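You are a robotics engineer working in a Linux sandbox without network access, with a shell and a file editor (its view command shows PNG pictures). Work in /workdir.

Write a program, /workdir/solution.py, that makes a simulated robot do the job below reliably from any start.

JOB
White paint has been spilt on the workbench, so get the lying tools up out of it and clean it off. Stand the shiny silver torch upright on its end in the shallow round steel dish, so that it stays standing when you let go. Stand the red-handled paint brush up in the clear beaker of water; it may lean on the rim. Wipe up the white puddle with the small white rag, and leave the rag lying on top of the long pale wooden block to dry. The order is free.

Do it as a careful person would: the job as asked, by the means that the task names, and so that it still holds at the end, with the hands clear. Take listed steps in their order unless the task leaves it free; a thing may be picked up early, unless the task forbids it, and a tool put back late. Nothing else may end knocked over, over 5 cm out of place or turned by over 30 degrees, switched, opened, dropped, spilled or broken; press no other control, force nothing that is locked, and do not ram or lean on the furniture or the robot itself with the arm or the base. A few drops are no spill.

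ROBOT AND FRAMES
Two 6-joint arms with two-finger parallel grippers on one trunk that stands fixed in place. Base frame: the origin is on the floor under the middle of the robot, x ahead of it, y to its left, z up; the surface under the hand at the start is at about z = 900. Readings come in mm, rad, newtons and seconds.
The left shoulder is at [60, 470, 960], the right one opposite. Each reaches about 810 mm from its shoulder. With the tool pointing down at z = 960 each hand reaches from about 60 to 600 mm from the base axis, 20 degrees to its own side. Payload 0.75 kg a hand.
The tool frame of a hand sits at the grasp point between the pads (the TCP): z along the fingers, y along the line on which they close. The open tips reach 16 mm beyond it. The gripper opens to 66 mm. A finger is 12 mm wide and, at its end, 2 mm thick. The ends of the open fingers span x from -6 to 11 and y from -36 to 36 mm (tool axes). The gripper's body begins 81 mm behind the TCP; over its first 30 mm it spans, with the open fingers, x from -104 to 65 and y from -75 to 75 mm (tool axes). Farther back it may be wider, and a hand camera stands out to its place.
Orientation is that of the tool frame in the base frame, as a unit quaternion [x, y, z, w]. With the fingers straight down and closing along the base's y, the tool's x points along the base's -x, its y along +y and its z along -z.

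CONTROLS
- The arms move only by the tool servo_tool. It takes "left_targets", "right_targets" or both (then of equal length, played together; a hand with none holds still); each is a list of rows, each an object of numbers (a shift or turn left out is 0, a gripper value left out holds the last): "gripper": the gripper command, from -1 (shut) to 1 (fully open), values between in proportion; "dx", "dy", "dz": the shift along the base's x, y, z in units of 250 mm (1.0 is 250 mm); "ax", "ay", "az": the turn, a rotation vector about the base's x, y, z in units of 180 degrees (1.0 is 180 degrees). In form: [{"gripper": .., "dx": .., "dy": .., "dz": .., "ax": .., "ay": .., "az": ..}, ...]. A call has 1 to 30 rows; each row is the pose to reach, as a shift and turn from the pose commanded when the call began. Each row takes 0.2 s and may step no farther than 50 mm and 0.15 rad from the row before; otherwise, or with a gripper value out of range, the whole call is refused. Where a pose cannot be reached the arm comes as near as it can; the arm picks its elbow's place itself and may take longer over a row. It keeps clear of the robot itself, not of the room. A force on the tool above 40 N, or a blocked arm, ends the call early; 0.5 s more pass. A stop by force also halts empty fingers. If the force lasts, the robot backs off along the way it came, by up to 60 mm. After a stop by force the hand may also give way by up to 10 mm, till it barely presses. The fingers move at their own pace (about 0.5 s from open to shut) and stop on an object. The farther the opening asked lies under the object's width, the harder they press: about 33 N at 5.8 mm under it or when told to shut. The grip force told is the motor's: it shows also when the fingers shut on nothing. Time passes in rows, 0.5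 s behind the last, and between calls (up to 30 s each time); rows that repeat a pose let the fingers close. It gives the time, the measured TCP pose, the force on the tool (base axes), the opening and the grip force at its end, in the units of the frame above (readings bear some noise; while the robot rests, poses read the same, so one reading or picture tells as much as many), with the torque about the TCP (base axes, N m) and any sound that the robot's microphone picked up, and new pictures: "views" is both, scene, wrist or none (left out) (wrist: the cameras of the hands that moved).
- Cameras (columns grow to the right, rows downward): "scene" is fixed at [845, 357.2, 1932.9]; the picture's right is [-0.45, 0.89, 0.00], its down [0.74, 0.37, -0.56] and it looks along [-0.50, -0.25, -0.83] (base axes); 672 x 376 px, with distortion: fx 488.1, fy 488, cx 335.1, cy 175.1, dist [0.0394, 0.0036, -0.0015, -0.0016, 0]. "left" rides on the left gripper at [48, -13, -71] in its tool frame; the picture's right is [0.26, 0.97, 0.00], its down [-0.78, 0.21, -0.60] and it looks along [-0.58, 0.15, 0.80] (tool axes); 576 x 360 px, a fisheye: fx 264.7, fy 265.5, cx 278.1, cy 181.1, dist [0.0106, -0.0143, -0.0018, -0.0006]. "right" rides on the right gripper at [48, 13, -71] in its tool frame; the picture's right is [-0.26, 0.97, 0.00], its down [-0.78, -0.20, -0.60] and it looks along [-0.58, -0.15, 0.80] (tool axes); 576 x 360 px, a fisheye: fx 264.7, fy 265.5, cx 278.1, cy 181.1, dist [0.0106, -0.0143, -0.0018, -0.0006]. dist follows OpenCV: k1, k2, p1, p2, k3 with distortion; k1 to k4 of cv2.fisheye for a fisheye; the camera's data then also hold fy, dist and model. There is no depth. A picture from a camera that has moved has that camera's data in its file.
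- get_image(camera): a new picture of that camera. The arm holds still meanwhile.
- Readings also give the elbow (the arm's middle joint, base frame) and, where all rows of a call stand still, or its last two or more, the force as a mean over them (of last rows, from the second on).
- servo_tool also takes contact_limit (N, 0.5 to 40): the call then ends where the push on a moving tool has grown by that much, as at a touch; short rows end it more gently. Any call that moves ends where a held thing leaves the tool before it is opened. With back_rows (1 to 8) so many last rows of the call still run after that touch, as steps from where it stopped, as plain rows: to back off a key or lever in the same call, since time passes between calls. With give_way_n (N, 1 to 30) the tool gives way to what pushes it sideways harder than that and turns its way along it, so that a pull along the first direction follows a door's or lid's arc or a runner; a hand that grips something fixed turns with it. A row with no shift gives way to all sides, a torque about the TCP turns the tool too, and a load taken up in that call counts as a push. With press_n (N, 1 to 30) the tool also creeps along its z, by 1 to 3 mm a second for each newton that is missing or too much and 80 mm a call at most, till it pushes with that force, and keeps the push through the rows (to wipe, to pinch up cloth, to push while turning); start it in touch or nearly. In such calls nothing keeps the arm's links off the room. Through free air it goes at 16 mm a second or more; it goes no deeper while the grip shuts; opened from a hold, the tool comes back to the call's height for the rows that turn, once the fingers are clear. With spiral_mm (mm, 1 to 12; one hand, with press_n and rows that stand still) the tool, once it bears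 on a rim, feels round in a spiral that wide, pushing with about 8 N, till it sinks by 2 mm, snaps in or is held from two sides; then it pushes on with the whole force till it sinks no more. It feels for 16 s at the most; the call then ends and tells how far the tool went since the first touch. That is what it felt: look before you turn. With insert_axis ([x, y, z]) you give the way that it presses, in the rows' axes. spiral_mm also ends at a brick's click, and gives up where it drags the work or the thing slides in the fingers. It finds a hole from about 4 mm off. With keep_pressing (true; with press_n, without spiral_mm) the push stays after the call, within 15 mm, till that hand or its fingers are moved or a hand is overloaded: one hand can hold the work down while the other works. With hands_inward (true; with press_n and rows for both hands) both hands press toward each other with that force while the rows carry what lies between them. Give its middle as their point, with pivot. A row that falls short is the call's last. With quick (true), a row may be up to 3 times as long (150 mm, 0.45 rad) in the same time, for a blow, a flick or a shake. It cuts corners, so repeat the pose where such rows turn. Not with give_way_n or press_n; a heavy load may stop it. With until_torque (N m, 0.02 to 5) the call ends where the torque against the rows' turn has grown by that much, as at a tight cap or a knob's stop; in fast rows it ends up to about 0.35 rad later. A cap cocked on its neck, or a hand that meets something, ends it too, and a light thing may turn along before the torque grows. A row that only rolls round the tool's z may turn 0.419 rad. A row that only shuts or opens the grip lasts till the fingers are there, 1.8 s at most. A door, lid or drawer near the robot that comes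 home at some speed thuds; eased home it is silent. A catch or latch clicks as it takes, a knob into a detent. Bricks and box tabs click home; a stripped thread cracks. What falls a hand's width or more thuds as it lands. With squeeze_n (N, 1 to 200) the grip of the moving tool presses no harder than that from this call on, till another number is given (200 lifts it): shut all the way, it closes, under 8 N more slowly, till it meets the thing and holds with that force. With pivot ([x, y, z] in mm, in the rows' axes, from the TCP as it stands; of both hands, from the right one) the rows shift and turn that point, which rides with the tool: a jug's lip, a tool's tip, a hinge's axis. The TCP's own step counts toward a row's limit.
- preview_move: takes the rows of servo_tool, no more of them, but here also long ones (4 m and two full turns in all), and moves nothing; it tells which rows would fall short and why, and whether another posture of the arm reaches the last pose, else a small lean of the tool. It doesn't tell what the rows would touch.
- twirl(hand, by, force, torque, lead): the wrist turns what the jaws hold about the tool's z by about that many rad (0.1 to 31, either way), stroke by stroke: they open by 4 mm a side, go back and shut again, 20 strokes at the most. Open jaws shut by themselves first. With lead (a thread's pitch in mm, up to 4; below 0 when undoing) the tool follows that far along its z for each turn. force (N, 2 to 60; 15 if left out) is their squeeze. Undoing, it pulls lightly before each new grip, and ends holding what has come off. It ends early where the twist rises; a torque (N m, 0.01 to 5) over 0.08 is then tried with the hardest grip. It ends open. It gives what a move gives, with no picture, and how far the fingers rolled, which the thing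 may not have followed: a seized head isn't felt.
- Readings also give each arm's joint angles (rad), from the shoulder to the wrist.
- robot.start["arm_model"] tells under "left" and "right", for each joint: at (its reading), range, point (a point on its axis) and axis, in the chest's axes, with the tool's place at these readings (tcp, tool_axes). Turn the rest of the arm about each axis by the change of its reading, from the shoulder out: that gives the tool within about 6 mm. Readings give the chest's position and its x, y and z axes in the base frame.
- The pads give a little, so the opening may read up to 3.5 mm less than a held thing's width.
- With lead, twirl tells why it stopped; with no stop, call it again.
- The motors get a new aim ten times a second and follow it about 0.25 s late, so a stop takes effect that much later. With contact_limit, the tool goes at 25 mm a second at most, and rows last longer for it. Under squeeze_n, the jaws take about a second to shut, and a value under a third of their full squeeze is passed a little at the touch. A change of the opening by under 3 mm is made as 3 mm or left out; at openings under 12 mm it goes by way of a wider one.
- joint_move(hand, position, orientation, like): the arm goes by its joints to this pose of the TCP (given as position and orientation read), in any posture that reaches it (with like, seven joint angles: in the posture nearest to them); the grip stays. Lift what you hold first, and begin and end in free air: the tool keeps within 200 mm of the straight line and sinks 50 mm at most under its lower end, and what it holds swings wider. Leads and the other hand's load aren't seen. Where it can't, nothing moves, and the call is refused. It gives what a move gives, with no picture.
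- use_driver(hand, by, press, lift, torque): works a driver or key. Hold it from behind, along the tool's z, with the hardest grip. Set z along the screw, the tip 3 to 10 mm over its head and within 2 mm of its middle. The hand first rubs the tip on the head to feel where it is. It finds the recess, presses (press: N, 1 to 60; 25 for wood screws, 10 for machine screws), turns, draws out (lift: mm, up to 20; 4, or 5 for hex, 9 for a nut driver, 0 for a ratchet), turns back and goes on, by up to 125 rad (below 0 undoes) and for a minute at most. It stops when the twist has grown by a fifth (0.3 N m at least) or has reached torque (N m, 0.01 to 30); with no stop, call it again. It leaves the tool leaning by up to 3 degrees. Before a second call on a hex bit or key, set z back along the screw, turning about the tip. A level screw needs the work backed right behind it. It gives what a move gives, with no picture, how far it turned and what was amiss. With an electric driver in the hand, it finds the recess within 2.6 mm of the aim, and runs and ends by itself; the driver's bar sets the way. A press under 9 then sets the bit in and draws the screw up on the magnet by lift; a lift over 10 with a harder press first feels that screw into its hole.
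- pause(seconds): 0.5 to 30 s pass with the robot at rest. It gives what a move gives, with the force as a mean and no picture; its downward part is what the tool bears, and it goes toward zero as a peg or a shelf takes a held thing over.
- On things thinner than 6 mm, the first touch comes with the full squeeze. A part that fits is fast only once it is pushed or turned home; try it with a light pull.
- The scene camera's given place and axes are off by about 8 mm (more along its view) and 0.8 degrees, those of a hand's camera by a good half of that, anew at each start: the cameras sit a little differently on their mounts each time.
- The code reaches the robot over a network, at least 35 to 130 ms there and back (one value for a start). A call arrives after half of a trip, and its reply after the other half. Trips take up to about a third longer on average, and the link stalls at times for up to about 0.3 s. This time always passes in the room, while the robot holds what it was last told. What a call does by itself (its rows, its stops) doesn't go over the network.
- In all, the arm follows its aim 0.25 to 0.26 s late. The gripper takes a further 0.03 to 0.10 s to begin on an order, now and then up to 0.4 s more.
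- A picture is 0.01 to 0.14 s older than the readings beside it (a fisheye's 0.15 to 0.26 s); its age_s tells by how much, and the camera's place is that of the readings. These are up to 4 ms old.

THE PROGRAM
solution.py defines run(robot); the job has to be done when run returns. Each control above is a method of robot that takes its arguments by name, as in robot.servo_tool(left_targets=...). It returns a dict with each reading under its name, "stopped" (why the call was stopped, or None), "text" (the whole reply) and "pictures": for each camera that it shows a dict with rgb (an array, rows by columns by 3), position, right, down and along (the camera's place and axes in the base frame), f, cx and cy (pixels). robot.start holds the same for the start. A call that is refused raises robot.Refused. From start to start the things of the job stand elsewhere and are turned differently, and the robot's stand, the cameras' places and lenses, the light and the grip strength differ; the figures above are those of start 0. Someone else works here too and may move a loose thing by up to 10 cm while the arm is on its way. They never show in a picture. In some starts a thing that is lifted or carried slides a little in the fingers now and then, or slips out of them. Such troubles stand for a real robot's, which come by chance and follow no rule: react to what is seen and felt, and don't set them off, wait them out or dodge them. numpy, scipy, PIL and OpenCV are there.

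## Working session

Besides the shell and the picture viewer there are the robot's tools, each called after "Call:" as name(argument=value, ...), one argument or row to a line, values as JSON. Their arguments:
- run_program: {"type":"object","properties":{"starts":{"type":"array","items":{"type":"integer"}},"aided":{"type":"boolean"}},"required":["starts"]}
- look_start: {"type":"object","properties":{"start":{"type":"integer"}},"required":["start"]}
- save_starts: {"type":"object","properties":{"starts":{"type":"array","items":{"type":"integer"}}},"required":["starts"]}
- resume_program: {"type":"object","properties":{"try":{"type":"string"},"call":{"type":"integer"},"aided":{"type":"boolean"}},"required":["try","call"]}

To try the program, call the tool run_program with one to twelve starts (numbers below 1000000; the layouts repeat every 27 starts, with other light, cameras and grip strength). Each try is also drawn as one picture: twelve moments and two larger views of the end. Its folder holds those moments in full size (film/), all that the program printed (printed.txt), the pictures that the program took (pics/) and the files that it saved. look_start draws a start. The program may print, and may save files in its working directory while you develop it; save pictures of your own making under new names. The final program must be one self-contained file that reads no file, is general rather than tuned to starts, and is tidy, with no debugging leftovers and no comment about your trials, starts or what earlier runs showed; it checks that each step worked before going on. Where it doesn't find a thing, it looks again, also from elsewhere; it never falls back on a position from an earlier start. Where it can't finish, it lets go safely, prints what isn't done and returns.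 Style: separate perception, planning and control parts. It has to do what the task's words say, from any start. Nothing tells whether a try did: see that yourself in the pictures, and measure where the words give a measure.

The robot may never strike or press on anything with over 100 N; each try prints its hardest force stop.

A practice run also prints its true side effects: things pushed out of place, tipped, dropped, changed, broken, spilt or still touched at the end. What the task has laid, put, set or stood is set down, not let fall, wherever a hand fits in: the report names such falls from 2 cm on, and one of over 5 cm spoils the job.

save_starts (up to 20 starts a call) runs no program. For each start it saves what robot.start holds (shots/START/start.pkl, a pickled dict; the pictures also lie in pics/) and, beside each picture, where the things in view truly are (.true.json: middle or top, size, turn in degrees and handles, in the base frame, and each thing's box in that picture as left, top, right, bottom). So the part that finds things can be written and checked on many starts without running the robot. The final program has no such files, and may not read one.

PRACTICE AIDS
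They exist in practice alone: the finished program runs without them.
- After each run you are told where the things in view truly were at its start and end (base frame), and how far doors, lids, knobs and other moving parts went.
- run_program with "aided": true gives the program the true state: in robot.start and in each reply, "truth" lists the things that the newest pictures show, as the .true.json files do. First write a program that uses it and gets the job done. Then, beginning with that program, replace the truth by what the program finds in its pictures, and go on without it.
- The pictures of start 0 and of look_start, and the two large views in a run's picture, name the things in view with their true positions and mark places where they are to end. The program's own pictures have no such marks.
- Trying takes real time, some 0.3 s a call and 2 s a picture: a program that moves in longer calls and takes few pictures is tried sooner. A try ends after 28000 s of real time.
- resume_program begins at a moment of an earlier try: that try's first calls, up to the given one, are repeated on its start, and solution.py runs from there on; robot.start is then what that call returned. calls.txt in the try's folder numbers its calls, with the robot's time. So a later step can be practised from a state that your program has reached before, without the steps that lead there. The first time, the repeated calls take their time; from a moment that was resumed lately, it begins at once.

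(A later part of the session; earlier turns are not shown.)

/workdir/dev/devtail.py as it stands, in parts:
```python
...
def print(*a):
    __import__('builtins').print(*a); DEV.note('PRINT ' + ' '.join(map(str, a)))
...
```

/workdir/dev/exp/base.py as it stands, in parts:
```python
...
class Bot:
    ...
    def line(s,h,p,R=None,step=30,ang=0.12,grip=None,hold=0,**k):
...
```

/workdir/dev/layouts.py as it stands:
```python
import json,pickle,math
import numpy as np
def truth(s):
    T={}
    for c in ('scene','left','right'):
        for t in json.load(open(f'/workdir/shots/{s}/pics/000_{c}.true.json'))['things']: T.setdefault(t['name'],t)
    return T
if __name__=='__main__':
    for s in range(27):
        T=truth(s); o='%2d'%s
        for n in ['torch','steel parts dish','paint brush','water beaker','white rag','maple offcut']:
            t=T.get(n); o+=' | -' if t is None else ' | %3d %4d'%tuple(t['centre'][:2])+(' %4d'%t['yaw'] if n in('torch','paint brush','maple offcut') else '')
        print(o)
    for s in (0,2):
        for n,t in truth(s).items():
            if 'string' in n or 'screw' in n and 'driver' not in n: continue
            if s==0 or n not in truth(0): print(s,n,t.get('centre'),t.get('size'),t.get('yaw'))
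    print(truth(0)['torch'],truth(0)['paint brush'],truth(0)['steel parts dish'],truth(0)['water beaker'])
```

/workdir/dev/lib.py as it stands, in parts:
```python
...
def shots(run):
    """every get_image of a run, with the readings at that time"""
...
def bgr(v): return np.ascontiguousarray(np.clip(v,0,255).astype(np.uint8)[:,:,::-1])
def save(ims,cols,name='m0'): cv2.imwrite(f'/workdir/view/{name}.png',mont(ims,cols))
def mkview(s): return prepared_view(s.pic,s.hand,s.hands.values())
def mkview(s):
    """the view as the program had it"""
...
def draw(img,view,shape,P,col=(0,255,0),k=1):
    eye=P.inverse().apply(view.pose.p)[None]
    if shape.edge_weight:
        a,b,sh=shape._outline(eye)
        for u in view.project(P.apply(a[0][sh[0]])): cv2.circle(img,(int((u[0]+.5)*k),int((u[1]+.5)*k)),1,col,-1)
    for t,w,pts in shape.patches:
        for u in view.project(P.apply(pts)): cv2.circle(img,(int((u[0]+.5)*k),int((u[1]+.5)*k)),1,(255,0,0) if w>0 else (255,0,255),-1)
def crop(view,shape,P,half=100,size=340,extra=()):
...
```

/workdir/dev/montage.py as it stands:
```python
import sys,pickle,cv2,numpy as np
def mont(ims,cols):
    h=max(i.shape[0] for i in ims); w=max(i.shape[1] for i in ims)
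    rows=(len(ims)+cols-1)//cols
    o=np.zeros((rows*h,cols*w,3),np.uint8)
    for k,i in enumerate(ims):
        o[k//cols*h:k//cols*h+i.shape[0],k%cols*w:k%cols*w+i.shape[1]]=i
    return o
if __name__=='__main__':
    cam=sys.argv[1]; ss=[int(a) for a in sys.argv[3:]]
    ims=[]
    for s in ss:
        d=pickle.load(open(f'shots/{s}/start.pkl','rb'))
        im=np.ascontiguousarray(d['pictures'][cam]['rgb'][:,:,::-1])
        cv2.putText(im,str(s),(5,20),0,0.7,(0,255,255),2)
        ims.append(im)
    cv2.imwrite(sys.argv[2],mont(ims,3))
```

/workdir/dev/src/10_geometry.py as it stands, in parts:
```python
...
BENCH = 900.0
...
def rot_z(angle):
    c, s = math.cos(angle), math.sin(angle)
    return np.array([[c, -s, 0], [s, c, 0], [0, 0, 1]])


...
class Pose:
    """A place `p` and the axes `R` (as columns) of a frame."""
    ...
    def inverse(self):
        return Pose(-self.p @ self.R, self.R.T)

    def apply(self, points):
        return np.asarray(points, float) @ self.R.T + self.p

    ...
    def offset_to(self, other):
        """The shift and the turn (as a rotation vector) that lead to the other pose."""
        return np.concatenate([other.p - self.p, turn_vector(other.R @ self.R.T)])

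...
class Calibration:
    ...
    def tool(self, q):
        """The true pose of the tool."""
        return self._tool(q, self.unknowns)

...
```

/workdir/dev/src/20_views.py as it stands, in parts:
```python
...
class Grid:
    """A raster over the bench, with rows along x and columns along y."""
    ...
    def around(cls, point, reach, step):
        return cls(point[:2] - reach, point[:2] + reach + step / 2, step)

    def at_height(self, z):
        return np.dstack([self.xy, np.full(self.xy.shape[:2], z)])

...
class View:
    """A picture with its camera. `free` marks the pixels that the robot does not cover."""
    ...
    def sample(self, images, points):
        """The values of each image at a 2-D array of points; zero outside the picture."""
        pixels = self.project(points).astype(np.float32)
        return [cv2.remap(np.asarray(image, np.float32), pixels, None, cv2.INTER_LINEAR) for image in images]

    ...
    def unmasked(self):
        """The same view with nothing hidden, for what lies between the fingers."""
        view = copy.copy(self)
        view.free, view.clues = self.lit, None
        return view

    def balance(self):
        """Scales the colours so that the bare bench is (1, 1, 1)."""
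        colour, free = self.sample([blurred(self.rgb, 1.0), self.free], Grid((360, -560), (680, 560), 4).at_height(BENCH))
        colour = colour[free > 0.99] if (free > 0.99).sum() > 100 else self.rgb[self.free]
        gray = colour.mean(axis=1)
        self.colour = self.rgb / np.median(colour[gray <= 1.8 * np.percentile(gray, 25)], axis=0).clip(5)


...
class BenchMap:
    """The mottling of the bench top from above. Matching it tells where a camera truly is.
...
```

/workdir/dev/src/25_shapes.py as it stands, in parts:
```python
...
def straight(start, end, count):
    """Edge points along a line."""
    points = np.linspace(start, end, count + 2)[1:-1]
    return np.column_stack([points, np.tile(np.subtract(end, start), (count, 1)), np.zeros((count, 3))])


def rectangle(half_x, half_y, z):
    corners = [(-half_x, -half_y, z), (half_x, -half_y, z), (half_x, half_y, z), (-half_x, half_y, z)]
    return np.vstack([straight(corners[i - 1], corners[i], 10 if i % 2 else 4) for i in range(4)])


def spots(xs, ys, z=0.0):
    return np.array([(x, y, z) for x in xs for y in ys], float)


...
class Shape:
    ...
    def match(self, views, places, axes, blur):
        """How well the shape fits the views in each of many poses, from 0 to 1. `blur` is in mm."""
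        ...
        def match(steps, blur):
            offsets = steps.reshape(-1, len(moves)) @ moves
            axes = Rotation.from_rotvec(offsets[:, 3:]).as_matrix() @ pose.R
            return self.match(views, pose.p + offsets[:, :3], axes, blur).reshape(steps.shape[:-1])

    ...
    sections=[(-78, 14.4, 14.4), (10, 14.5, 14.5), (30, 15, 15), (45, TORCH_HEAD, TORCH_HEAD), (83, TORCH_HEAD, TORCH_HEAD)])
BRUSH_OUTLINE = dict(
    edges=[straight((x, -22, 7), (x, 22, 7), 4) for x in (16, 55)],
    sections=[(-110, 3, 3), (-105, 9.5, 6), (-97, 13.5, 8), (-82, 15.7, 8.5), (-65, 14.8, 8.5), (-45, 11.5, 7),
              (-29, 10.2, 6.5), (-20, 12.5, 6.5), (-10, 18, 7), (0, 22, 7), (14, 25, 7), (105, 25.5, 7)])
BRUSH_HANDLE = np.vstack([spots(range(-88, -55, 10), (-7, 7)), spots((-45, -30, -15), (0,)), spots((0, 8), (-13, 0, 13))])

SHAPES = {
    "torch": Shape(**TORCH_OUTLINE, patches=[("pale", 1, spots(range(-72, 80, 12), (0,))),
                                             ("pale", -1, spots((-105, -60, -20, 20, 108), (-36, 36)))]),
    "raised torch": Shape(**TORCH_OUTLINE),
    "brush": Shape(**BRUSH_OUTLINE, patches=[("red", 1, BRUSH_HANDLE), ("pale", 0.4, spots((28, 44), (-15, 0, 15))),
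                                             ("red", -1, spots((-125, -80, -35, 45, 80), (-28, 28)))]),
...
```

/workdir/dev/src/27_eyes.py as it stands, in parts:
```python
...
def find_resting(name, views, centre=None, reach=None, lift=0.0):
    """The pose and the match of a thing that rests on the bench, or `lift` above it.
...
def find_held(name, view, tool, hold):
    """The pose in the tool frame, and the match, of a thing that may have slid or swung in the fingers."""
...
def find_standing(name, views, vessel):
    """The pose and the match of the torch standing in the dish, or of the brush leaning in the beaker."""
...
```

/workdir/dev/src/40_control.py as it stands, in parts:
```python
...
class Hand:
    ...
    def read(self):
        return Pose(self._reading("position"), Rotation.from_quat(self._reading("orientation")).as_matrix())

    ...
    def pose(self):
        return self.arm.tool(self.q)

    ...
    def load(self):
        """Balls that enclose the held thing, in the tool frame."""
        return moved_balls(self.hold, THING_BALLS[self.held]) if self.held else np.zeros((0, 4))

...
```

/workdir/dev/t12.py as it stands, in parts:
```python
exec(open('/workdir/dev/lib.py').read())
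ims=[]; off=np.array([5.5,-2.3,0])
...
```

```bash
cd /workdir && cut -c1-170 runs/024_start0/notes.txt | head -120; tail -1 runs/024_start0/notes.txt
```

```text
19 t20 rest dish rNone l0 m0.62 at[525  90 900] y0 t90 d[  0  -2 -21] ty-100.0 tt0
19 t20 rest beaker rNone l0 m0.45 at[ 454 -104  900] y0 t90 d[  1  -2 -60] ty68.0 tt0
19 t20 rest block rNone l0 m0.79 at[373 507 910] y169 t-0 d[-1 -2  0] ty-11.0 tt0
19 t20 rest puddle rNone l0 m0.95 at[306 -55 900] y0 t90
19 t20 stand torch m0.09 at[519 145 996] y0 t90 d[183  47  74] ty-74.0 tt0
19 t20 rest torch rNone l0 m0.63 at[335  98 919] y-73 t-3 d[-1  0 -3] ty-74.0 tt0
19 t20 stand brush m0.22 at[ 442 -119 1013] y66 t45 d[ 99 119 105] ty171.0 tt0
19 t20 rest brush rNone l0 m0.75 at[ 347 -241  908] y172 t-0 d[ 4 -3  0] ty171.0 tt0
19 t20 rest rag r60 l20 m0.25 at[400 491 923] y171 t-0 d[-95 250  20] tyNone ttNone
19 t20 rest rag rNone l0 m0.78 at[494 239 903] y139 t-0 d[-1 -2  0] tyNone ttNone
19 t20 plan torch left cost0.7 along-23 tilt0.25
23 t37 rest torch r10 l0 m0.69 at[335  98 919] y-73 t-3 d[-1  0 -3] ty-74.0 tt0
26 t40 rest torch r10 l0 m0.64 at[337  94 919] y-74 t-3 d[ 1 -4 -3] ty-74.0 tt0
31 t45 grip 0 z902.5 l F[ 3 -4  8] g27.8/33.0
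35 t49 held torch m0.32 ch[ 3.9 -1.2  1.2][ 1.4 -2.8 -0.8] at[338  97 988] y-73 t-5 d[ 0 -1 -5] ty-73.0 tt1
44 t61 held torch m0.31 ch[-6.5  1.2 -2.6][-0.5  2.6 -1. ] at[ 522   89 1047] y-3 t88 d[ 2 -2 -1] ty7.0 tt95
44 t61 rest dish r10 l0 m0.59 at[526  90 900] y0 t90 d[  1  -2 -21] ty-100.0 tt0
48 t66 held torch m0.28 ch[ 1.5 -0.7  0.9][-0.7 -1.3  0.7] at[ 527   91 1022] y174 t88 d[ 4 -1  0] ty15.0 tt92
53 t72 touch True l err[-0.5  0.1  3.6][-0.5  0.1  0.3] F[  2   0 -10] g27.8/32.7
54 t73 grip 66.0 z1020.4 l F[ 4 -4 -6] g66.0/0.0
58 t76 stand torch m0.24 at[530  89 996] y0 t90 d[7 1 0] ty18.0 tt93
61 t87 plan rag left cost0.6 along-0 tilt0.60
65 t94 rest rag r10 l0 m0.69 at[498 237 903] y138 t-0 d[ 3 -4  0] tyNone ttNone
68 t97 rest rag r10 l0 m0.68 at[498 237 903] y138 t-0 d[ 3 -4  0] tyNone ttNone
72 t102 touch True l err[-1.4  1.1 -0.4][ 0.3  0.  -0.3] F[ 1  0 -2] g66.0/0.2
73 t104 grip 7.5 z900.3 l F[-2  0 -6] g7.4/5.5
79 t113 paint 4455 at[313.4 -53.6] l F[ 2 -2  6] g7.4/4.3
85 t122 touch True l err[ 0.6 -0.2 -3.8][-0.3 -0.1  0.2] F[ 2 -3 14] g7.6/4.9
97 t163 paint 1217 at[304.4 -77.6] l F[ 6 -9  0] g7.4/5.1
101 t170 touch True l err[-0.5 -1.  -3.6][-0.1  0.1 -0.1] F[-1 -3 14] g7.4/4.0
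111 t200 paint 441 at[299.9 -49.1] l F[ 4 -9  0] g7.4/5.0
117 t208 touch True l err[-0.4  0.7 -2.6][ 0.1 -0.2 -0.2] F[-1  1 -9] g7.4/4.4
127 t237 paint 308 at[304.4 -52.1] l F[  5 -11   0] g7.4/4.9
133 t246 touch True l err[-1.4 -0.2 -2.1][ 0.2 -0.7  0. ] F[-2  7 -4] g7.4/4.5
143 t275 paint 299 at[305.9 -50.6] l F[  4 -12   0] g7.4/4.6
150 t284 rest block r10 l0 m0.48 at[350 512 910] y-12 t-0 d[-24   3   0] ty-11.0 tt0
150 t284 rest block r130.0 l0 m0.48 at[351 511 910] y169 t-0 d[-23   2   0] ty-11.0 tt0
150 t284 PRINT Setback: the block is no longer in sight.
156 t295 touch True l err[ 0.5 -0.1  0. ][-0.1 -0.1 -0.1] F[ 2 -2 -7] g7.4/4.7
157 t296 grip 66.0 z901.5 l F[ 4 -3 -6] g65.6/0.2
159 t299 grip 66.0 z1134.4 r F[ 0  0 -1] g66.0/0.1
177 t324 rest dish rNone l0 m0.57 at[525  91 900] y0 t90 d[  0  -1 -21] ty-100.0 tt0
177 t324 rest beaker rNone l0 m0.42 at[ 454 -105  900] y0 t90 d[  1  -3 -60] ty68.0 tt0
177 t324 rest block rNone l0 m0.78 at[372 507 910] y-10 t-0 d[-2 -2  0] ty-11.0 tt0
177 t324 stand torch m0.31 at[526  87 996] y0 t90 d[ 3 -1  0] ty18.0 tt93
177 t324 stand brush m0.19 at[ 431 -113 1017] y70 t72 d[ 88 125 109] ty171.0 tt0
177 t324 rest brush rNone l0 m0.74 at[ 346 -241  908] y172 t-0 d[ 3 -3  0] ty171.0 tt0
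177 t324 rest rag r60 l20 m0.35 at[405 492 923] y-8 t-0 d[-92 255  18] tyNone ttNone
177 t324 rest rag rNone l0 m0.66 at[499 509 903] y90 t-0 d[  2 272  -2] tyNone ttNone
177 t324 plan rag left cost2.9 along0 tilt0.40
181 t337 rest rag r10 l0 m0.61 at[500 499 903] y89 t-0 d[  3 262  -2] tyNone ttNone
185 t340 rest rag r10 l0 m0.72 at[500 512 903] y90 t-0 d[  3 275  -2] tyNone ttNone
187 t344 touch True l err[ 2.  -0.2  0.6][-0.1 -0.3  0.1] F[5 1 9] g65.2/0.0
188 t345 grip 7.5 z900.2 l F[-1  0  9] g41.2/33.1
188 t345 PRINT Setback: the fingers missed the rag.
189 t347 grip 66.0 z900.3 l F[3 0 9] g65.4/0.0
191 t350 grip 66.0 z1130.8 r F[ 0 -4  0] g66.0/0.0
209 t376 rest dish rNone l0 m0.57 at[525  90 900] y0 t90 d[  0  -2 -21] ty-100.0 tt0
209 t376 rest beaker rNone l0 m0.43 at[ 454 -104  900] y0 t90 d[  1  -2 -60] ty68.0 tt0
209 t376 rest block rNone l0 m0.80 at[370 507 910] y170 t-0 d[-2 -2  0] ty-10.0 tt0
209 t376 stand torch m0.30 at[526  87 996] y0 t90 d[ 3 -1  0] ty18.0 tt93
209 t376 stand brush m0.19 at[ 467 -127 1016] y140 t52 d[124 111 108] ty171.0 tt0
209 t376 rest brush rNone l0 m0.76 at[ 348 -241  908] y172 t-0 d[ 5 -3  0] ty171.0 tt0
209 t376 rest rag r60 l20 m0.19 at[397 488 923] y169 t-0 d[-100  251   18] tyNone ttNone
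209 t376 rest rag rNone l0 m0.58 at[499 508 903] y89 t-0 d[  2 271  -2] tyNone ttNone
209 t376 plan brush right cost1.3 along-58 tilt0.15
214 t390 rest brush r10 l0 m0.74 at[ 346 -240  908] y171 t-0 d[ 3 -2  0] ty171.0 tt0
218 t394 rest brush r10 l0 m0.73 at[ 346 -240  908] y171 t-0 d[ 3 -2  0] ty171.0 tt0
222 t399 touch True r err[1.1 0.3 2.1][ 0.2 -0.4 -0.3] F[-5 -2 -5] g66.0/0.0
223 t401 grip 0 z901.9 r F[-3 -3  0] g27.2/33.2
227 t405 held brush m0.68 ch[-1.8 -0.6  3.1][ -0.7 -15.1   0.1] at[ 346 -239  974] y171 t-15 d[ 0 -2 -3] ty172.0 tt0
236 t416 held brush m0.56 ch[-2.4 -1.2  3.5][ 0.7 12.4  0.4] at[ 468 -105 1157] y52 t89 d[ 8  0 -1] ty-7.0 tt94
236 t416 rest beaker r10 l0 m0.38 at[ 454 -103  900] y0 t90 d[  1  -1 -60] ty68.0 tt0
241 t420 held brush m0.56 ch[ 1.7  0.6 -7.8][1.2 2.2 0.5] at[ 459 -102 1157] y178 t80 d[ 0 -1  0] ty-172.0 tt81
241 t420 rest beaker r10 l0 m0.39 at[ 454 -103  900] y0 t90 d[  1  -1 -60] ty68.0 tt0
246 t425 held brush m0.57 ch[-5.6  2.   5.2][-0.3 -1.9 -1. ] at[ 469 -105 1111] y-172 t77 d[ 3 -4 -8] ty-167.0 tt79
249 t429 held brush m0.57 ch[-0.6 -2.1 -0.6][0.4 1.7 0.6] at[ 465 -103 1069] y-180 t80 d[ 3 -2 -8] ty-172.0 tt81
252 t432 held brush m0.56 ch[ 1.9 -0.1  0.7][-0.5 -1.1  0.1] at[ 466 -102 1026] y-179 t78 d[ 4 -1 -6] ty-172.0 tt80
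256 t438 grip 66.0 z1073.0 r F[-1 -1  1] g66.0/0.0
260 t441 stand brush m0.68 at[ 482 -103 1005] y-179 t62 d[ 3 -2  3] ty-178.0 tt61
263 t452 plan rag left cost2.6 along-0 tilt0.40
267 t461 rest rag r10 l0 m0.68 at[500 487 903] y90 t-0 d[  3 250  -2] tyNone ttNone
271 t466 rest rag r10 l0 m0.65 at[499 509 903] y88 t-0 d[  2 272  -2] tyNone ttNone
271 t466 plan rag left cost2.4 along-0 tilt0.40
274 t472 rest rag r10 l0 m0.62 at[500 499 903] y90 t-0 d[  3 262  -2] tyNone ttNone
278 t476 rest rag r10 l0 m0.72 at[500 512 903] y90 t-0 d[  3 275  -2] tyNone ttNone
280 t479 touch True l err[0.7 1.2 0.2][-0.2 -0.   0.2] F[ 9  5 18] g66.0/0.1
281 t481 grip 7.5 z899.9 l F[ 5  4 16] g41.2/32.7
281 t481 PRINT Setback: the fingers missed the rag.
282 t482 grip 66.0 z900.5 l F[ 8  2 12] g64.8/0.2
284 t485 grip 66.0 z1126.9 r F[ 0 -2  0] g66.0/0.1
302 t511 rest dish rNone l0 m0.57 at[526  91 900] y0 t90 d[  1  -1 -21] ty-100.0 tt0
302 t511 rest beaker rNone l0 m0.34 at[778 487 900] y0 t90 d[325 589 -60] ty68.0 tt0
302 t511 rest block rNone l0 m0.80 at[371 507 910] y170 t-0 d[-1 -2  0] ty-10.0 tt0
302 t511 stand torch m0.31 at[526  87 996] y0 t90 d[ 3 -1  0] ty18.0 tt93
302 t511 stand brush m0.22 at[ 723  485 1010] y32 t24 d[244 586   8] ty-178.0 tt61
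302 t511 rest brush rNone l0 m0.44 at[ 591 -127  908] y-106 t-0 d[112 -26 -94] ty-178.0 tt61
302 t511 rest rag r60 l20 m0.24 at[398 491 923] y172 t-0 d[-99 254  18] tyNone ttNone
302 t511 rest rag rNone l0 m0.61 at[498 508 903] y90 t-0 d[  1 271  -2] tyNone ttNone
302 t511 PRINT Setback: the brush was not found.
303 t515 grip 66.0 z1189.0 l F[ 1  0 -4] g66.0/0.1
304 t516 grip 66.0 z1189.7 r F[ 2  1 -6] g66.0/0.1
320 t535 rest dish rNone l0 m0.56 at[525  91 900] y0 t90 d[  0  -1 -21] ty-100.0 tt0
320 t535 rest beaker rNone l0 m0.35 at[759 463 900] y0 t90 d[306 565 -60] ty68.0 tt0
320 t535 rest block rNone l0 m0.77 at[370 507 910] y170 t-0 d[-2 -2  0] ty-10.0 tt0
320 t535 stand torch m0.31 at[526  87 996] y0 t90 d[ 3 -1  0] ty18.0 tt93
320 t535 stand brush m0.17 at[686 510 999] y-14 t31 d[207 611  -3] ty-178.0 tt61
320 t535 rest brush rNone l0 m0.42 at[ 702 -617  908] y8 t-0 d[ 223 -516  -94] ty-178.0 tt61
320 t535 rest rag r60 l20 m0.37 at[404 492 923] y172 t-0 d[-93 255  18] tyNone ttNone
320 t535 rest rag rNone l0 m0.66 at[499 509 903] y89 t-0 d[  2 272  -2] tyNone ttNone
320 t535 plan rag left cost2.6 along-0 tilt0.40
324 t547 rest rag r10 l0 m0.63 at[500 487 903] y92 t-0 d[  3 250  -2] tyNone ttNone
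328 t552 rest rag r10 l0 m0.65 at[499 509 903] y89 t-0 d[  2 272  -2] tyNone ttNone
328 t552 plan rag left cost2.5 along-0 tilt0.40
331 t558 rest rag r10 l0 m0.61 at[499 499 903] y90 t-0 d[  2 262  -2] tyNone ttNone
335 t562 rest rag r10 l0 m0.73 at[499 512 903] y91 t-0 d[  2 275  -2] tyNone ttNone
340 t568 touch True l err[-0.8  0.1  2.8][-0.1  0.  -0.2] F[-4 -1 -7] g66.0/0.0
341 t570 grip 7.5 z905.9 l F[-2 -1 -4] g7.6/0.0
341 t570 PRINT Setback: the fingers missed the rag.
342 t571 grip 66.0 z905.9 l F[ 6  1 -1] g66.0/0.0
450 t726 END cpu 62
```

View /workdir/runs/024_start0/film.png

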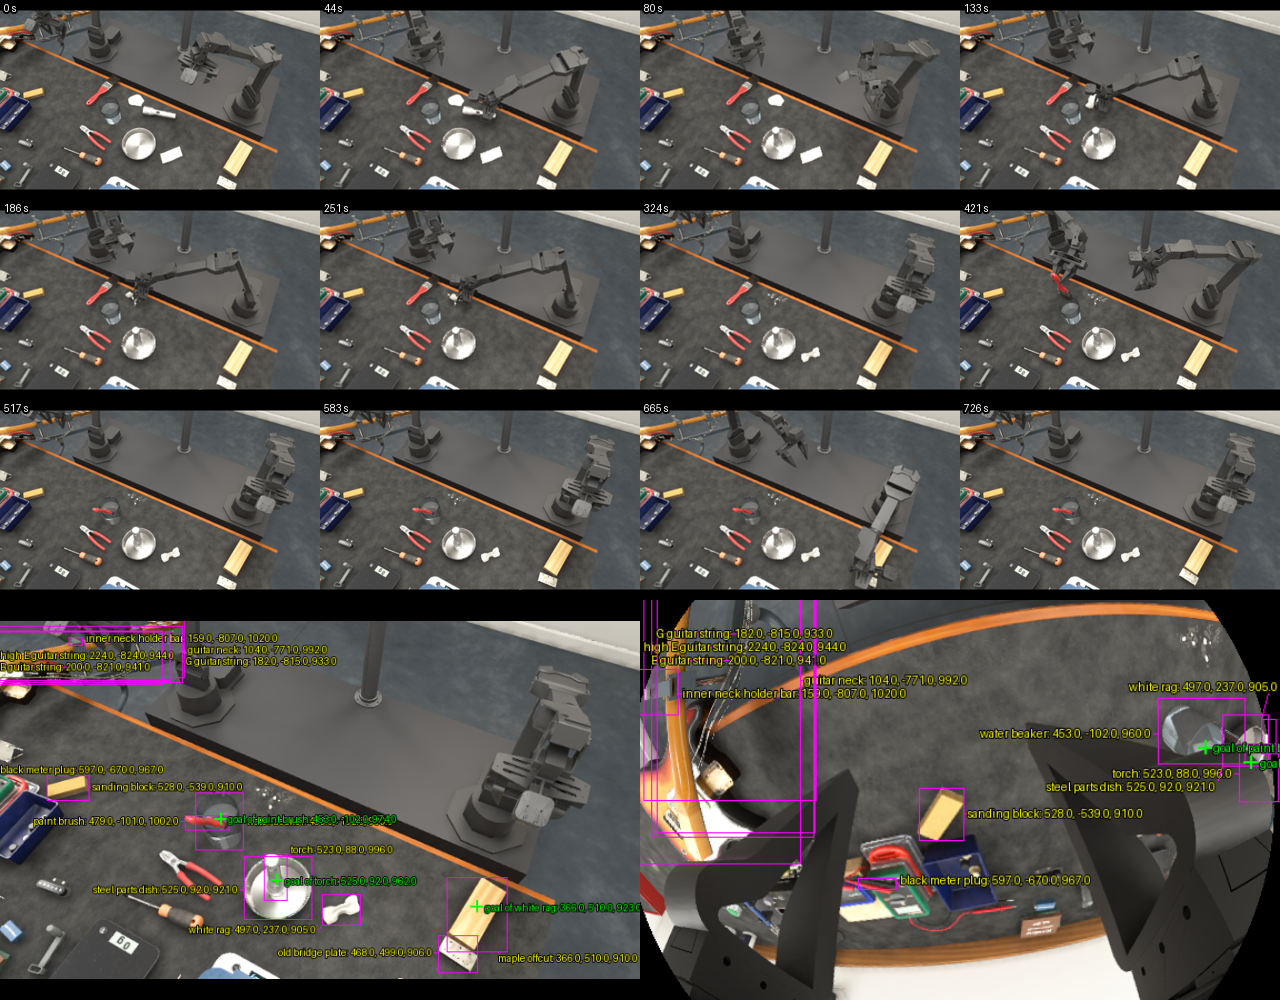

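```bash
cd /workdir && cat > dev/paintview.py <<'E'
exec(open('/workdir/dev/lib.py').read())
ims=[]
for run in sys.argv[1:]:
    S=shots(run); row=[]
    for k,s in enumerate(S):
        if 'paint ' in s.notes:
            o=S[k-1]; c=np.array(s.ex['things']['puddle'][0]); v=mkview(o); g=Grid.around(c,80,0.8)
            im=bgr(v.sample([v.colour*55*(0.5+0.5*v.free[...,None])],g.at_height(BENCH))[0]); cv2.putText(im,s.notes[s.notes.index('paint'):][:10]+' t%d'%s.t,(2,12),0,.45,(0,255,255)); row.append(im)
    ims+=(row+[0*row[0]]*8)[:8] if row else []
save(ims,8)
E
python dev/paintview.py runs/024_start0; python - <<'E'
exec(open('/workdir/dev/lib.py').read())
S=shots('runs/024_start0'); ims=[]
for s in S:
    if s.i in (148,149,150,181,185): v=mkview(s); ims.append(cv2.resize(bgr(v.rgb*(0.6+0.5*v.free[...,None])),(560,340)))
a=cv2.imread('view/m0.png'); save(ims,3); b=cv2.imread('view/m0.png')
w=max(a.shape[1],b.shape[1]); cv2.imwrite('view/m0.png',np.vstack([np.pad(x,((0,0),(0,w-x.shape[1]),(0,0))) for x in (a,b)]))
E
```

```text
(no output)
```

View /workdir/view/m0.png

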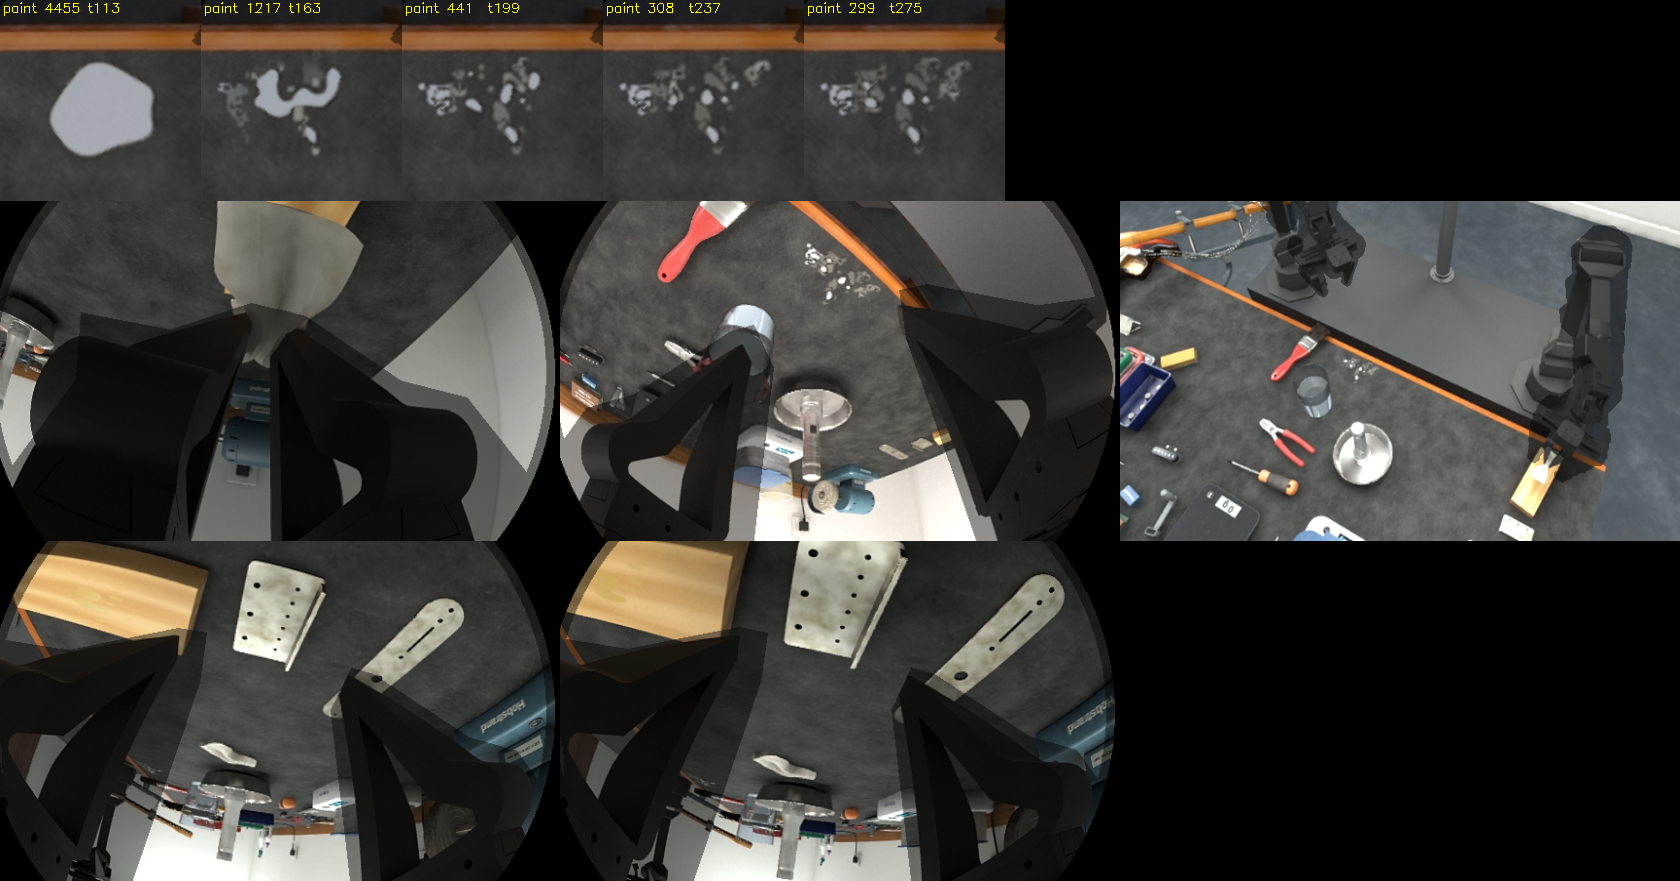

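```bash
cd /workdir && cat > dev/t14.py <<'E'
exec(open('/workdir/dev/lib.py').read())
S={s.i:s for s in shots('runs/024_start0')}; ims=[]
for i in (227,234,239):
    s=S[i]; v=mkview(s); hold=Pose(*s.ex['holds']['right'][1:]); tool=s.hand.pose
    h,sc=find_held('brush',v,tool,hold)
    print(i,hold.p,h.p,np.degrees(hold.offset_to(h)[3:]),sc,[SHAPES['brush'].match([v.unmasked()],(tool@x).p[None],(tool@x).R[None],.5) for x in (hold,h)],s.truth['brush'])
    im=cv2.resize(bgr(v.rgb*1.1),None,fx=1.7,fy=1.7,interpolation=cv2.INTER_CUBIC); draw(im,v,SHAPES['brush'],tool@hold,(0,255,255),k=1.7); draw(im,v,SHAPES['brush'],tool@h,k=1.7); ims.append(im[:,210:770])
save(ims,3)
B=Pose(*S[150].ex['things']['block'])
for ids in ((150,),(148,150),(148,)):
    P,m=find_resting('block',[mkview(S[i]) for i in ids],B.p,10); print(ids,P.p-B.p,m)
vs=[mkview(s) for s in S.values() if 286<=s.i<=302]; print(len(vs))
P,m=find_resting('beaker',vs,np.array([454,-104.]),10); print(P.p,m)
P,m=find_standing('brush',vs,P); print(P.p,m)
E
python dev/t14.py
```

```text
227 [-56.4   1.5  19.6] [-58.2   0.9  22.7] [ -0.7 -15.1   0.1] 0.6781367752761501 [array([0.6]), array([0.7])] {'name': 'paint brush', 'centre': [346.0, -237.0, 977.0], 'size': [220.0, 51.0, 17.0], 'yaw': 172.0, 'tilt': 0, 'foot_top_z': [967.0, 986.0], 'handles': [[409.0, -247.0, 976.0]]}
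234 [-58.2   0.9  22.7] [-60.5  -0.3  26.1] [ 0.7 12.4  0.4] 0.5613047268362414 [array([0.5]), array([0.6])] {'name': 'paint brush', 'centre': [460.0, -105.0, 1158.0], 'size': [220.0, 51.0, 17.0], 'yaw': -7.0, 'tilt': 94, 'foot_top_z': [1048.0, 1268.0], 'handles': [[456.0, -104.0, 1222.0]]}
239 [-60.5  -0.3  26.1] [-58.8   0.3  18.3] [1.2 2.2 0.5] 0.5591888005333988 [array([0.5]), array([0.6])] {'name': 'paint brush', 'centre': [459.0, -101.0, 1157.0], 'size': [220.0, 51.0, 17.0], 'yaw': -172.0, 'tilt': 81, 'foot_top_z': [1047.0, 1267.0], 'handles': [[469.0, -100.0, 1220.0]]}
(150,) [ 2.  -0.1  0. ] 0.5718950318449236
(148, 150) [-40.7   9.5   0. ] 0.5660303515132273
(148,) [-12.   20.5   0. ] 0.1667403416088751
5
[ 455.  -104.5  900. ] 0.20754794764520862
[ 479.8 -102.5 1004.1] 0.5955405113634727
```

View /workdir/view/m0.png

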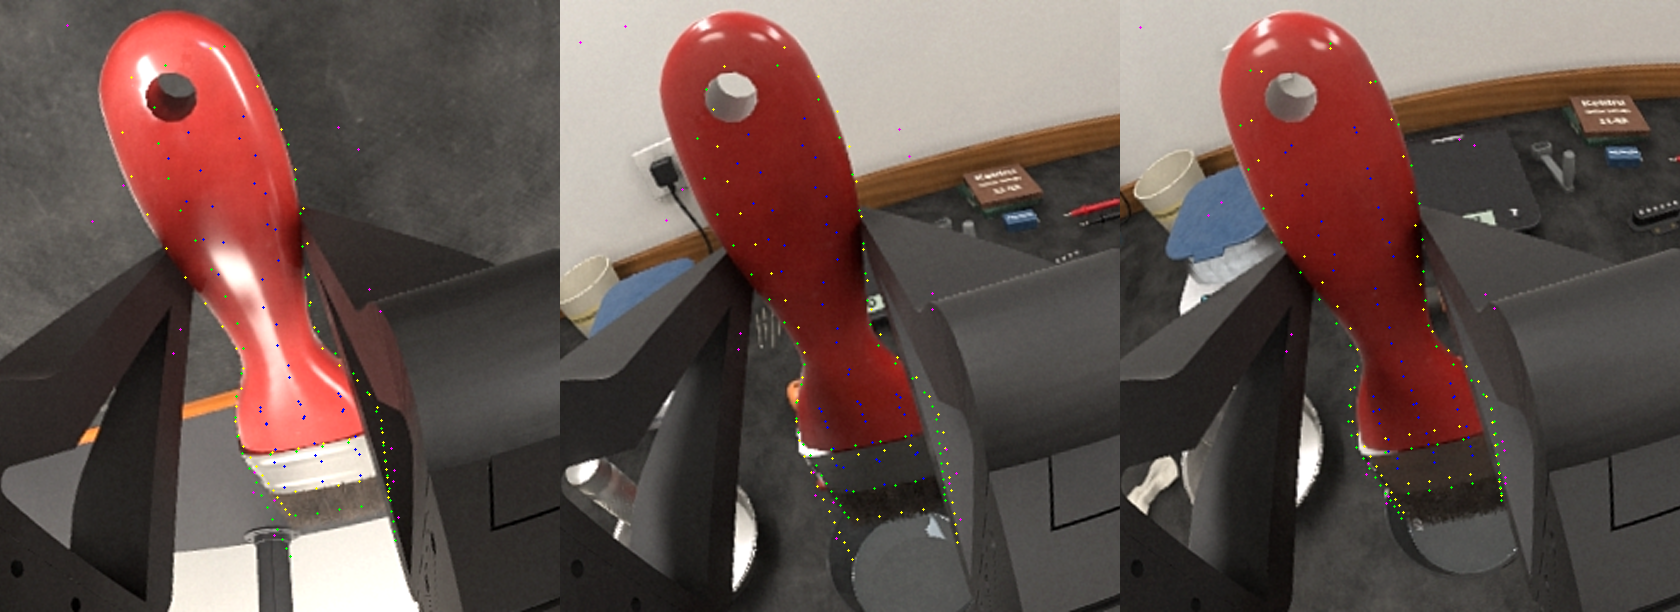

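```bash
cd /workdir && cat > dev/t15.py <<'E'
exec(open('/workdir/dev/lib.py').read())
S={s.i:s for s in shots('runs/024_start0')}; ims=[]
for i,z in ((214,0),(214,7),(218,0),(227,0),(227,7)):
    s=S[i]; v=mkview(s); t=s.truth['brush']
    P=Pose(np.array(t['centre'])+(2,-2.5,0.5),rot_z(math.radians(t['yaw']+.3)))
    g=Grid((-125,-32),(125,32),1/6.); pts=np.dstack([g.xy,np.full(g.xy.shape[:2],z)]).transpose(1,0,2)[::2]
    im=bgr(v.sample([v.rgb*1.3],P.apply(pts))[0]).copy()
    for k in range(-120,130,10): cv2.line(im,((k+125)*6,0),((k+125)*6,8),(0,255,0)); cv2.putText(im,str(k),((k+125)*6-10,20),0,.4,(0,255,0))
    sec=SHAPES['brush'].sections[:,0]
    for x,w,_ in sec:
        for sg in (-1,1): cv2.circle(im,(int((x+125)*6),int((sg*w+32)*3)),1,(0,255,255),-1)
    cv2.putText(im,'%d z%d eye%s'%(i,z,P.inverse().apply(v.pose.p).round()),(2,185),0,.45,(0,255,255)); ims.append(im)
cv2.imwrite('view/m0.png',np.vstack(ims))
E
python dev/t15.py
```

```text
(no output)
```

View /workdir/view/m0.png

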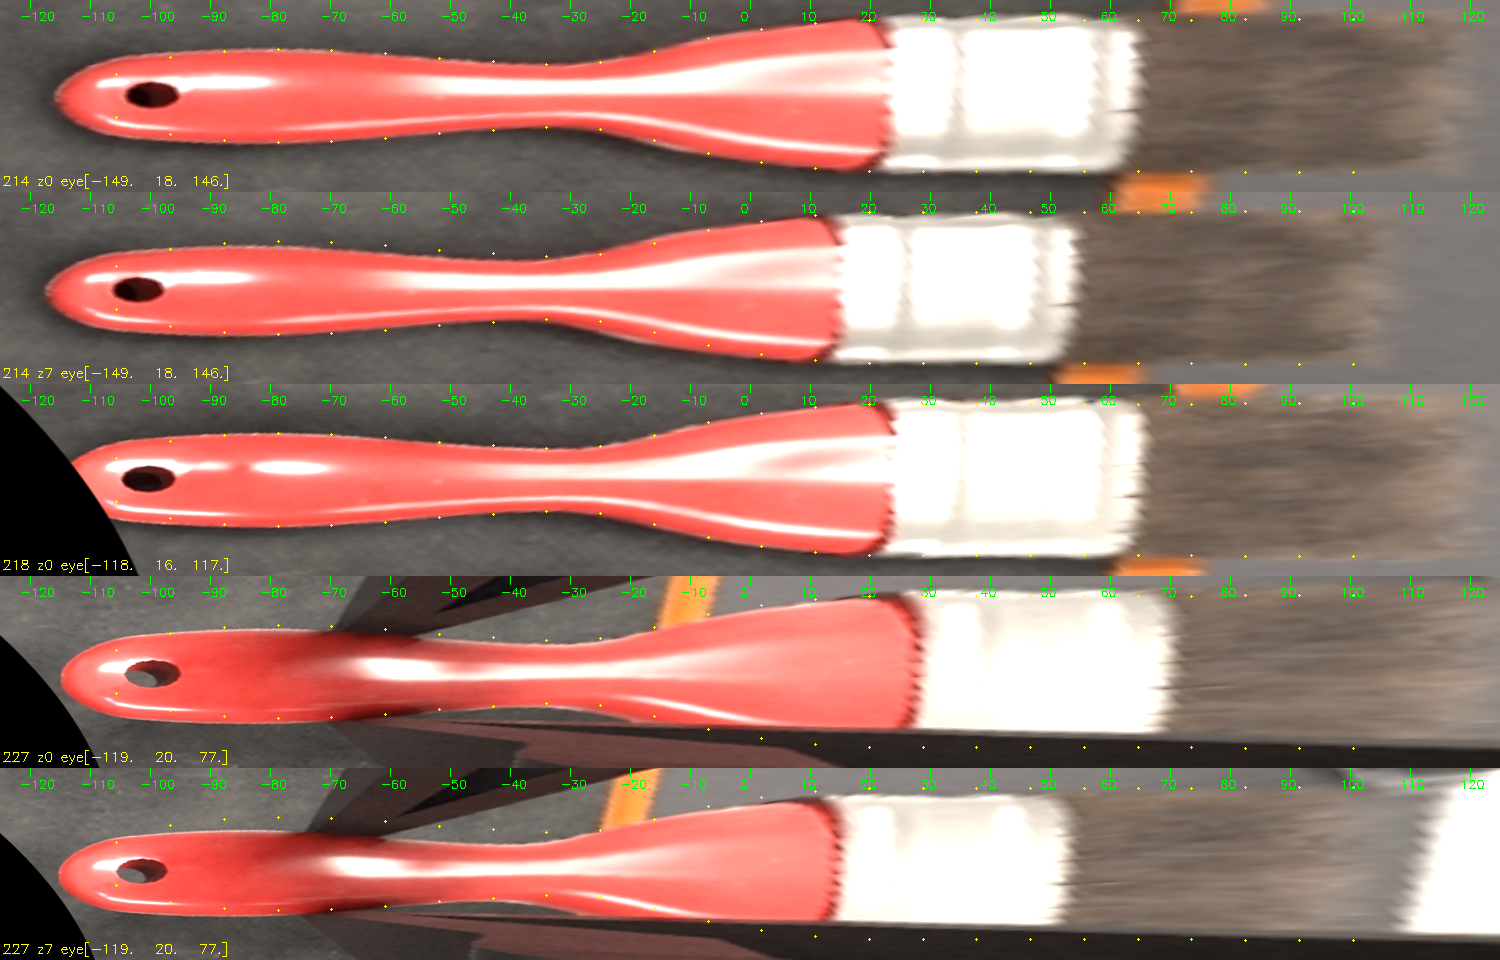

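```bash
cd /workdir && python - <<'E'
p='dev/src/25_shapes.py'; s=open(p).read()
old=s[s.index('BRUSH_OUTLINE = dict('):s.index('BRUSH_HANDLE =')]
new='''BRUSH_OUTLINE = dict(
    edges=[arc((-97, 0, 0), 13.2, 1.9, 10), arc((-96.5, 0, 6), 4.3, 0.4, 8),
           *(straight((x, -22, 7), (x, 22, 7), 5) for x in (20, 59))],
    sections=[(-99, 13.2, 7), (-85, 15.3, 8.5), (-75, 15.5, 8.5), (-55, 13, 8), (-45, 11.5, 7), (-30, 10.2, 6.5),
              (-20, 11.7, 6.5), (-10, 16.3, 7), (0, 20.3, 7), (15, 24.5, 7), (22, 25.5, 7), (95, 25.5, 7)])
'''
s=s.replace(old,new)
s=s.replace('''def rectangle(''','''def arc(centre, radius, start, count):
    """Edge points on a level circle, from the angle `start` round the back to minus that angle."""
    angles = np.linspace(start, 2 * math.pi - start, count)
    cos, sin, zero = np.cos(angles), np.sin(angles), np.zeros(count)
    return np.column_stack([centre + radius * np.column_stack([cos, sin, zero]), -sin, cos, np.zeros((count, 4))])


def rectangle(''')
s=s.replace('spots((28, 44), (-15, 0, 15))','spots((32, 48), (-15, 0, 15))').replace("spots((0, 8), (-13, 0, 13))","spots((3, 11), (-13, 0, 13))")
open(p,'w').write(s)
E
cat > dev/t14.py <<'E'
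exec(open('/workdir/dev/lib.py').read())
S={s.i:s for s in shots('runs/024_start0')}; ims=[]
hold=Pose(*S[227].ex['holds']['right'][1:])
for i in (227,234,239,246,249,252):
    s=S[i]; v=mkview(s); tool=s.hand.pose
    h,sc=find_held('brush',v,tool,hold); T=tool@h
    print(i,hold.p,h.p,np.degrees(hold.offset_to(h)[3:]),'%.2f'%sc,T.p-s.truth['brush']['centre'],'%.1f'%math.degrees(math.asin(-T.R[2,0])),s.truth['brush']['tilt'])
    im=cv2.resize(bgr(v.rgb*1.1),None,fx=1.7,fy=1.7,interpolation=cv2.INTER_CUBIC); draw(im,v,SHAPES['brush'],tool@h,k=1.7); ims.append(im[:,210:770])
save(ims[:3],3)
for i in (214,218):
    s=S[i]; P,m=find_resting('brush',[mkview(s)],np.array(s.truth['brush']['centre']),10); print(P.p-s.truth['brush']['centre'],m)
E
python dev/t14.py
```

```text
227 [-56.4   1.5  19.6] [-52.5   2.2  15. ] [ 0.3 -1.8 -0.9] 0.68 [ 6.5 -4.8  3.8] -1.6 0
234 [-56.4   1.5  19.6] [-52.1   0.1  20.7] [ 0.5 -0.3  0.3] 0.59 [ 2.9 -0.2  7.9] 86.8 94
239 [-56.4   1.5  19.6] [-55.8   1.9  18. ] [ 0.7 -0.  -0.4] 0.60 [ 0.4 -2.8  2.7] 80.9 81
246 [-56.4   1.5  19.6] [-55.6   3.1  17.5] [-0.5  0.2 -0.1] 0.58 [ 0.3 -4.9  2.7] 79.1 79
249 [-56.4   1.5  19.6] [-55.4   1.3  18.1] [0.4 0.2 0. ] 0.59 [ 1.2 -2.8  2.2] 81.2 81
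252 [-56.4   1.5  19.6] [-54.6   1.   18.5] [-0.6  0.1  0.3] 0.59 [ 1.8 -1.9  3.6] 79.6 80
[ 6.9 -2.7  0.5] 0.7455315860153785
[ 6.4 -2.8  0.5] 0.7528782954057638
```

```bash
cd /workdir && cat > dev/t16.py <<'E'
exec(open('/workdir/dev/lib.py').read())
from layouts import truth
ims=[]
for s in range(0,40,2):
    st=pickle.load(open(f'shots/{s}/start.pkl','rb')); v=View(st['pictures']['scene']); v.balance(); T=truth(s); o='%2d'%s
    for n in ('white rag','old bridge plate','dull control plate'):
        if n not in T: o+=' | -'; continue
        t=T[n]; P,m=find_resting('rag',[v],np.array(t['centre']),20)
        c=v.sample([v.colour],P.apply(spots(range(-30,31,6),(-10,0,10)))[None])[0][0]
        o+=' | %.2f %s sd%.2f'%(m,np.median(c,0),np.std(np.log(c.mean(1)+.2)))
        if n=='old bridge plate' and s==0: print(t)
    print(o,np.median(v.rgb/v.colour.clip(1e-3),axis=(0,1)))
E
python dev/t16.py
```

```text
 0 | 0.78 [3. 3. 3.] sd0.00 | - | - [85.3 86.2 83.8]
 2 | 0.33 [4.6 4.6 4.5] sd0.30 | - | - [49.9 49.  45.9]
 4 | 0.60 [4.6 4.7 4.7] sd0.01 | - | - [46.1 44.6 41.1]
 6 | 0.77 [4.2 4.3 4.4] sd0.01 | - | - [59.4 57.5 53.8]
 8 | 0.79 [4.1 4.2 4.3] sd0.01 | - | - [62.2 60.3 56.6]
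10 | 0.76 [4.4 4.4 4.4] sd0.01 | 0.57 [2.2 2.2 1.9] sd0.07 | - [55.2 56.4 55.3]
12 | 0.80 [3.7 3.7 3.8] sd0.00 | - | - [68.6 67.9 66.2]
14 | 0.76 [3.4 3.8 4.2] sd0.00 | - | - [75.8 67.6 60.8]
16 | 0.66 [4.6 4.6 4.6] sd0.01 | 0.52 [2.1 2.  1.9] sd0.06 | - [55.4 54.8 53.2]
18 | 0.75 [4.5 4.4 4.3] sd0.01 | 0.69 [4.7 4.7 4.7] sd0.03 | 0.51 [4.7 4.6 4.7] sd0.09 [53.  53.5 52.8]
20 | 0.70 [3.4 3.6 3.8] sd0.00 | - | - [74.4 70.8 66.7]
22 | 0.77 [4.  4.1 4.2] sd0.00 | - | - [63.3 61.9 60.3]
24 | 0.65 [4.7 4.7 4.6] sd0.01 | - | - [52.5 52.4 49.9]
26 | 0.80 [4.3 4.4 4.3] sd0.01 | 0.58 [2.9 2.8 2.7] sd0.30 | 0.48 [3.2 3.1 3. ] sd0.18 [55.5 56.7 56. ]
28 | 0.79 [3.7 4.  4.1] sd0.00 | 0.00 [0. 0. 0.] sd0.00 | 0.00 [0. 0. 0.] sd0.00 [68.3 64.4 61.2]
30 | 0.74 [3.9 4.  4.1] sd0.00 | - | - [65.2 63.3 61. ]
32 | 0.76 [4.1 4.1 4.1] sd0.01 | - | - [53.6 55.9 56.1]
34 | 0.78 [3. 3. 3.] sd0.00 | - | - [85.7 85.9 84.7]
36 | 0.79 [2.7 2.7 2.8] sd0.00 | 0.05 [1. 1. 1.] sd0.81 | 0.00 [0. 0. 0.] sd0.00 [93.2 93.4 92.1]
38 | 0.76 [4.4 4.3 4.2] sd0.01 | - | - [55.4 56.4 56.2]
```

```bash
cd /workdir && cat > dev/t16.py <<'E'
exec(open('/workdir/dev/lib.py').read())
ims=[]
for run,ids,places in (('runs/024_start0',range(0,20),((494,239,139),(499,509,90))),('runs/024_start0',range(160,178),((497,237,139),(499,509,90))),('runs/018_start4',range(0,20),((550,238,139),))):
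  S=[s for s in shots(run) if s.i in ids]; vs=[mkview(s) for s in S]
  if ids[0]==0: BenchMap(vs)
  for s,v in zip(S,vs):
    o=s.cam
    for x,y,yaw in places:
        P=Pose((x,y,903),rot_z(math.radians(yaw))); c,f=v.sample([v.colour,v.free],P.apply(spots(range(-30,31,6),(-10,0,10)))[None])
        o+=' | free%.1f %s sd%.2f'%(f.mean(),np.median(c[0],0),np.std(np.log(c[0].mean(1)+.2)))
        if f.mean()>.5: ims.append(crop(v,SHAPES['rag'],P,70,200))
    print(o,np.median(v.rgb/v.colour.clip(1e-3),axis=(0,1)))
save(ims,8)
E
python dev/t16.py
```

```text
scene | free1.0 [3.  2.9 3. ] sd0.00 | free0.9 [2.9 2.9 2.8] sd0.80 [85.8 86.7 84.3]
left | free0.0 [0.8 0.7 0.7] sd0.82 | free1.0 [2.7 2.6 2.4] sd0.33 [55.2 55.9 53.5]
left | free1.0 [4.7 4.7 4.6] sd0.02 | free1.0 [2.4 2.3 2.1] sd0.29 [51.2 51.7 49.2]
right | free0.0 [3.4 3.5 3.7] sd0.13 | free0.0 [0. 0. 0.] sd0.03 [72.6 70.  66.6]
right | free0.0 [0.7 0.7 0.7] sd0.05 | free0.0 [0.6 0.6 0.6] sd0.02 [66.  63.2 60.2]
scene | free1.0 [2.9 2.9 2.9] sd0.30 | free0.9 [2.9 2.9 2.8] sd0.80 [86.2 87.2 84.8]
left | free0.6 [3.3 3.2 3.1] sd0.64 | free1.0 [3.3 3.3 3. ] sd0.44 [54.9 55.8 53.5]
left | free1.0 [3.5 3.5 3.3] sd0.36 | free0.0 [0. 0. 0.] sd0.00 [55.6 56.4 53.9]
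right | free0.0 [0.5 0.5 0.5] sd0.04 | free0.0 [0.8 0.8 0.8] sd0.02 [80.9 78.  74.4]
right | free0.0 [0.7 0.7 0.7] sd0.06 | free0.0 [0.6 0.6 0.6] sd0.02 [65.7 63.  60. ]
scene | free1.0 [4.5 4.6 4.7] sd0.01 [46.5 45.1 41.5]
left | free0.0 [0.8 0.7 0.7] sd0.58 [66.9 64.9 61.9]
left | free1.0 [4.4 4.5 4.6] sd0.01 [58.6 56.3 53.5]
right | free0.0 [0.5 0.5 0.5] sd0.56 [72.7 70.7 66.9]
right | free0.0 [0.7 0.7 0.7] sd0.83 [50.5 48.9 46.2]
```

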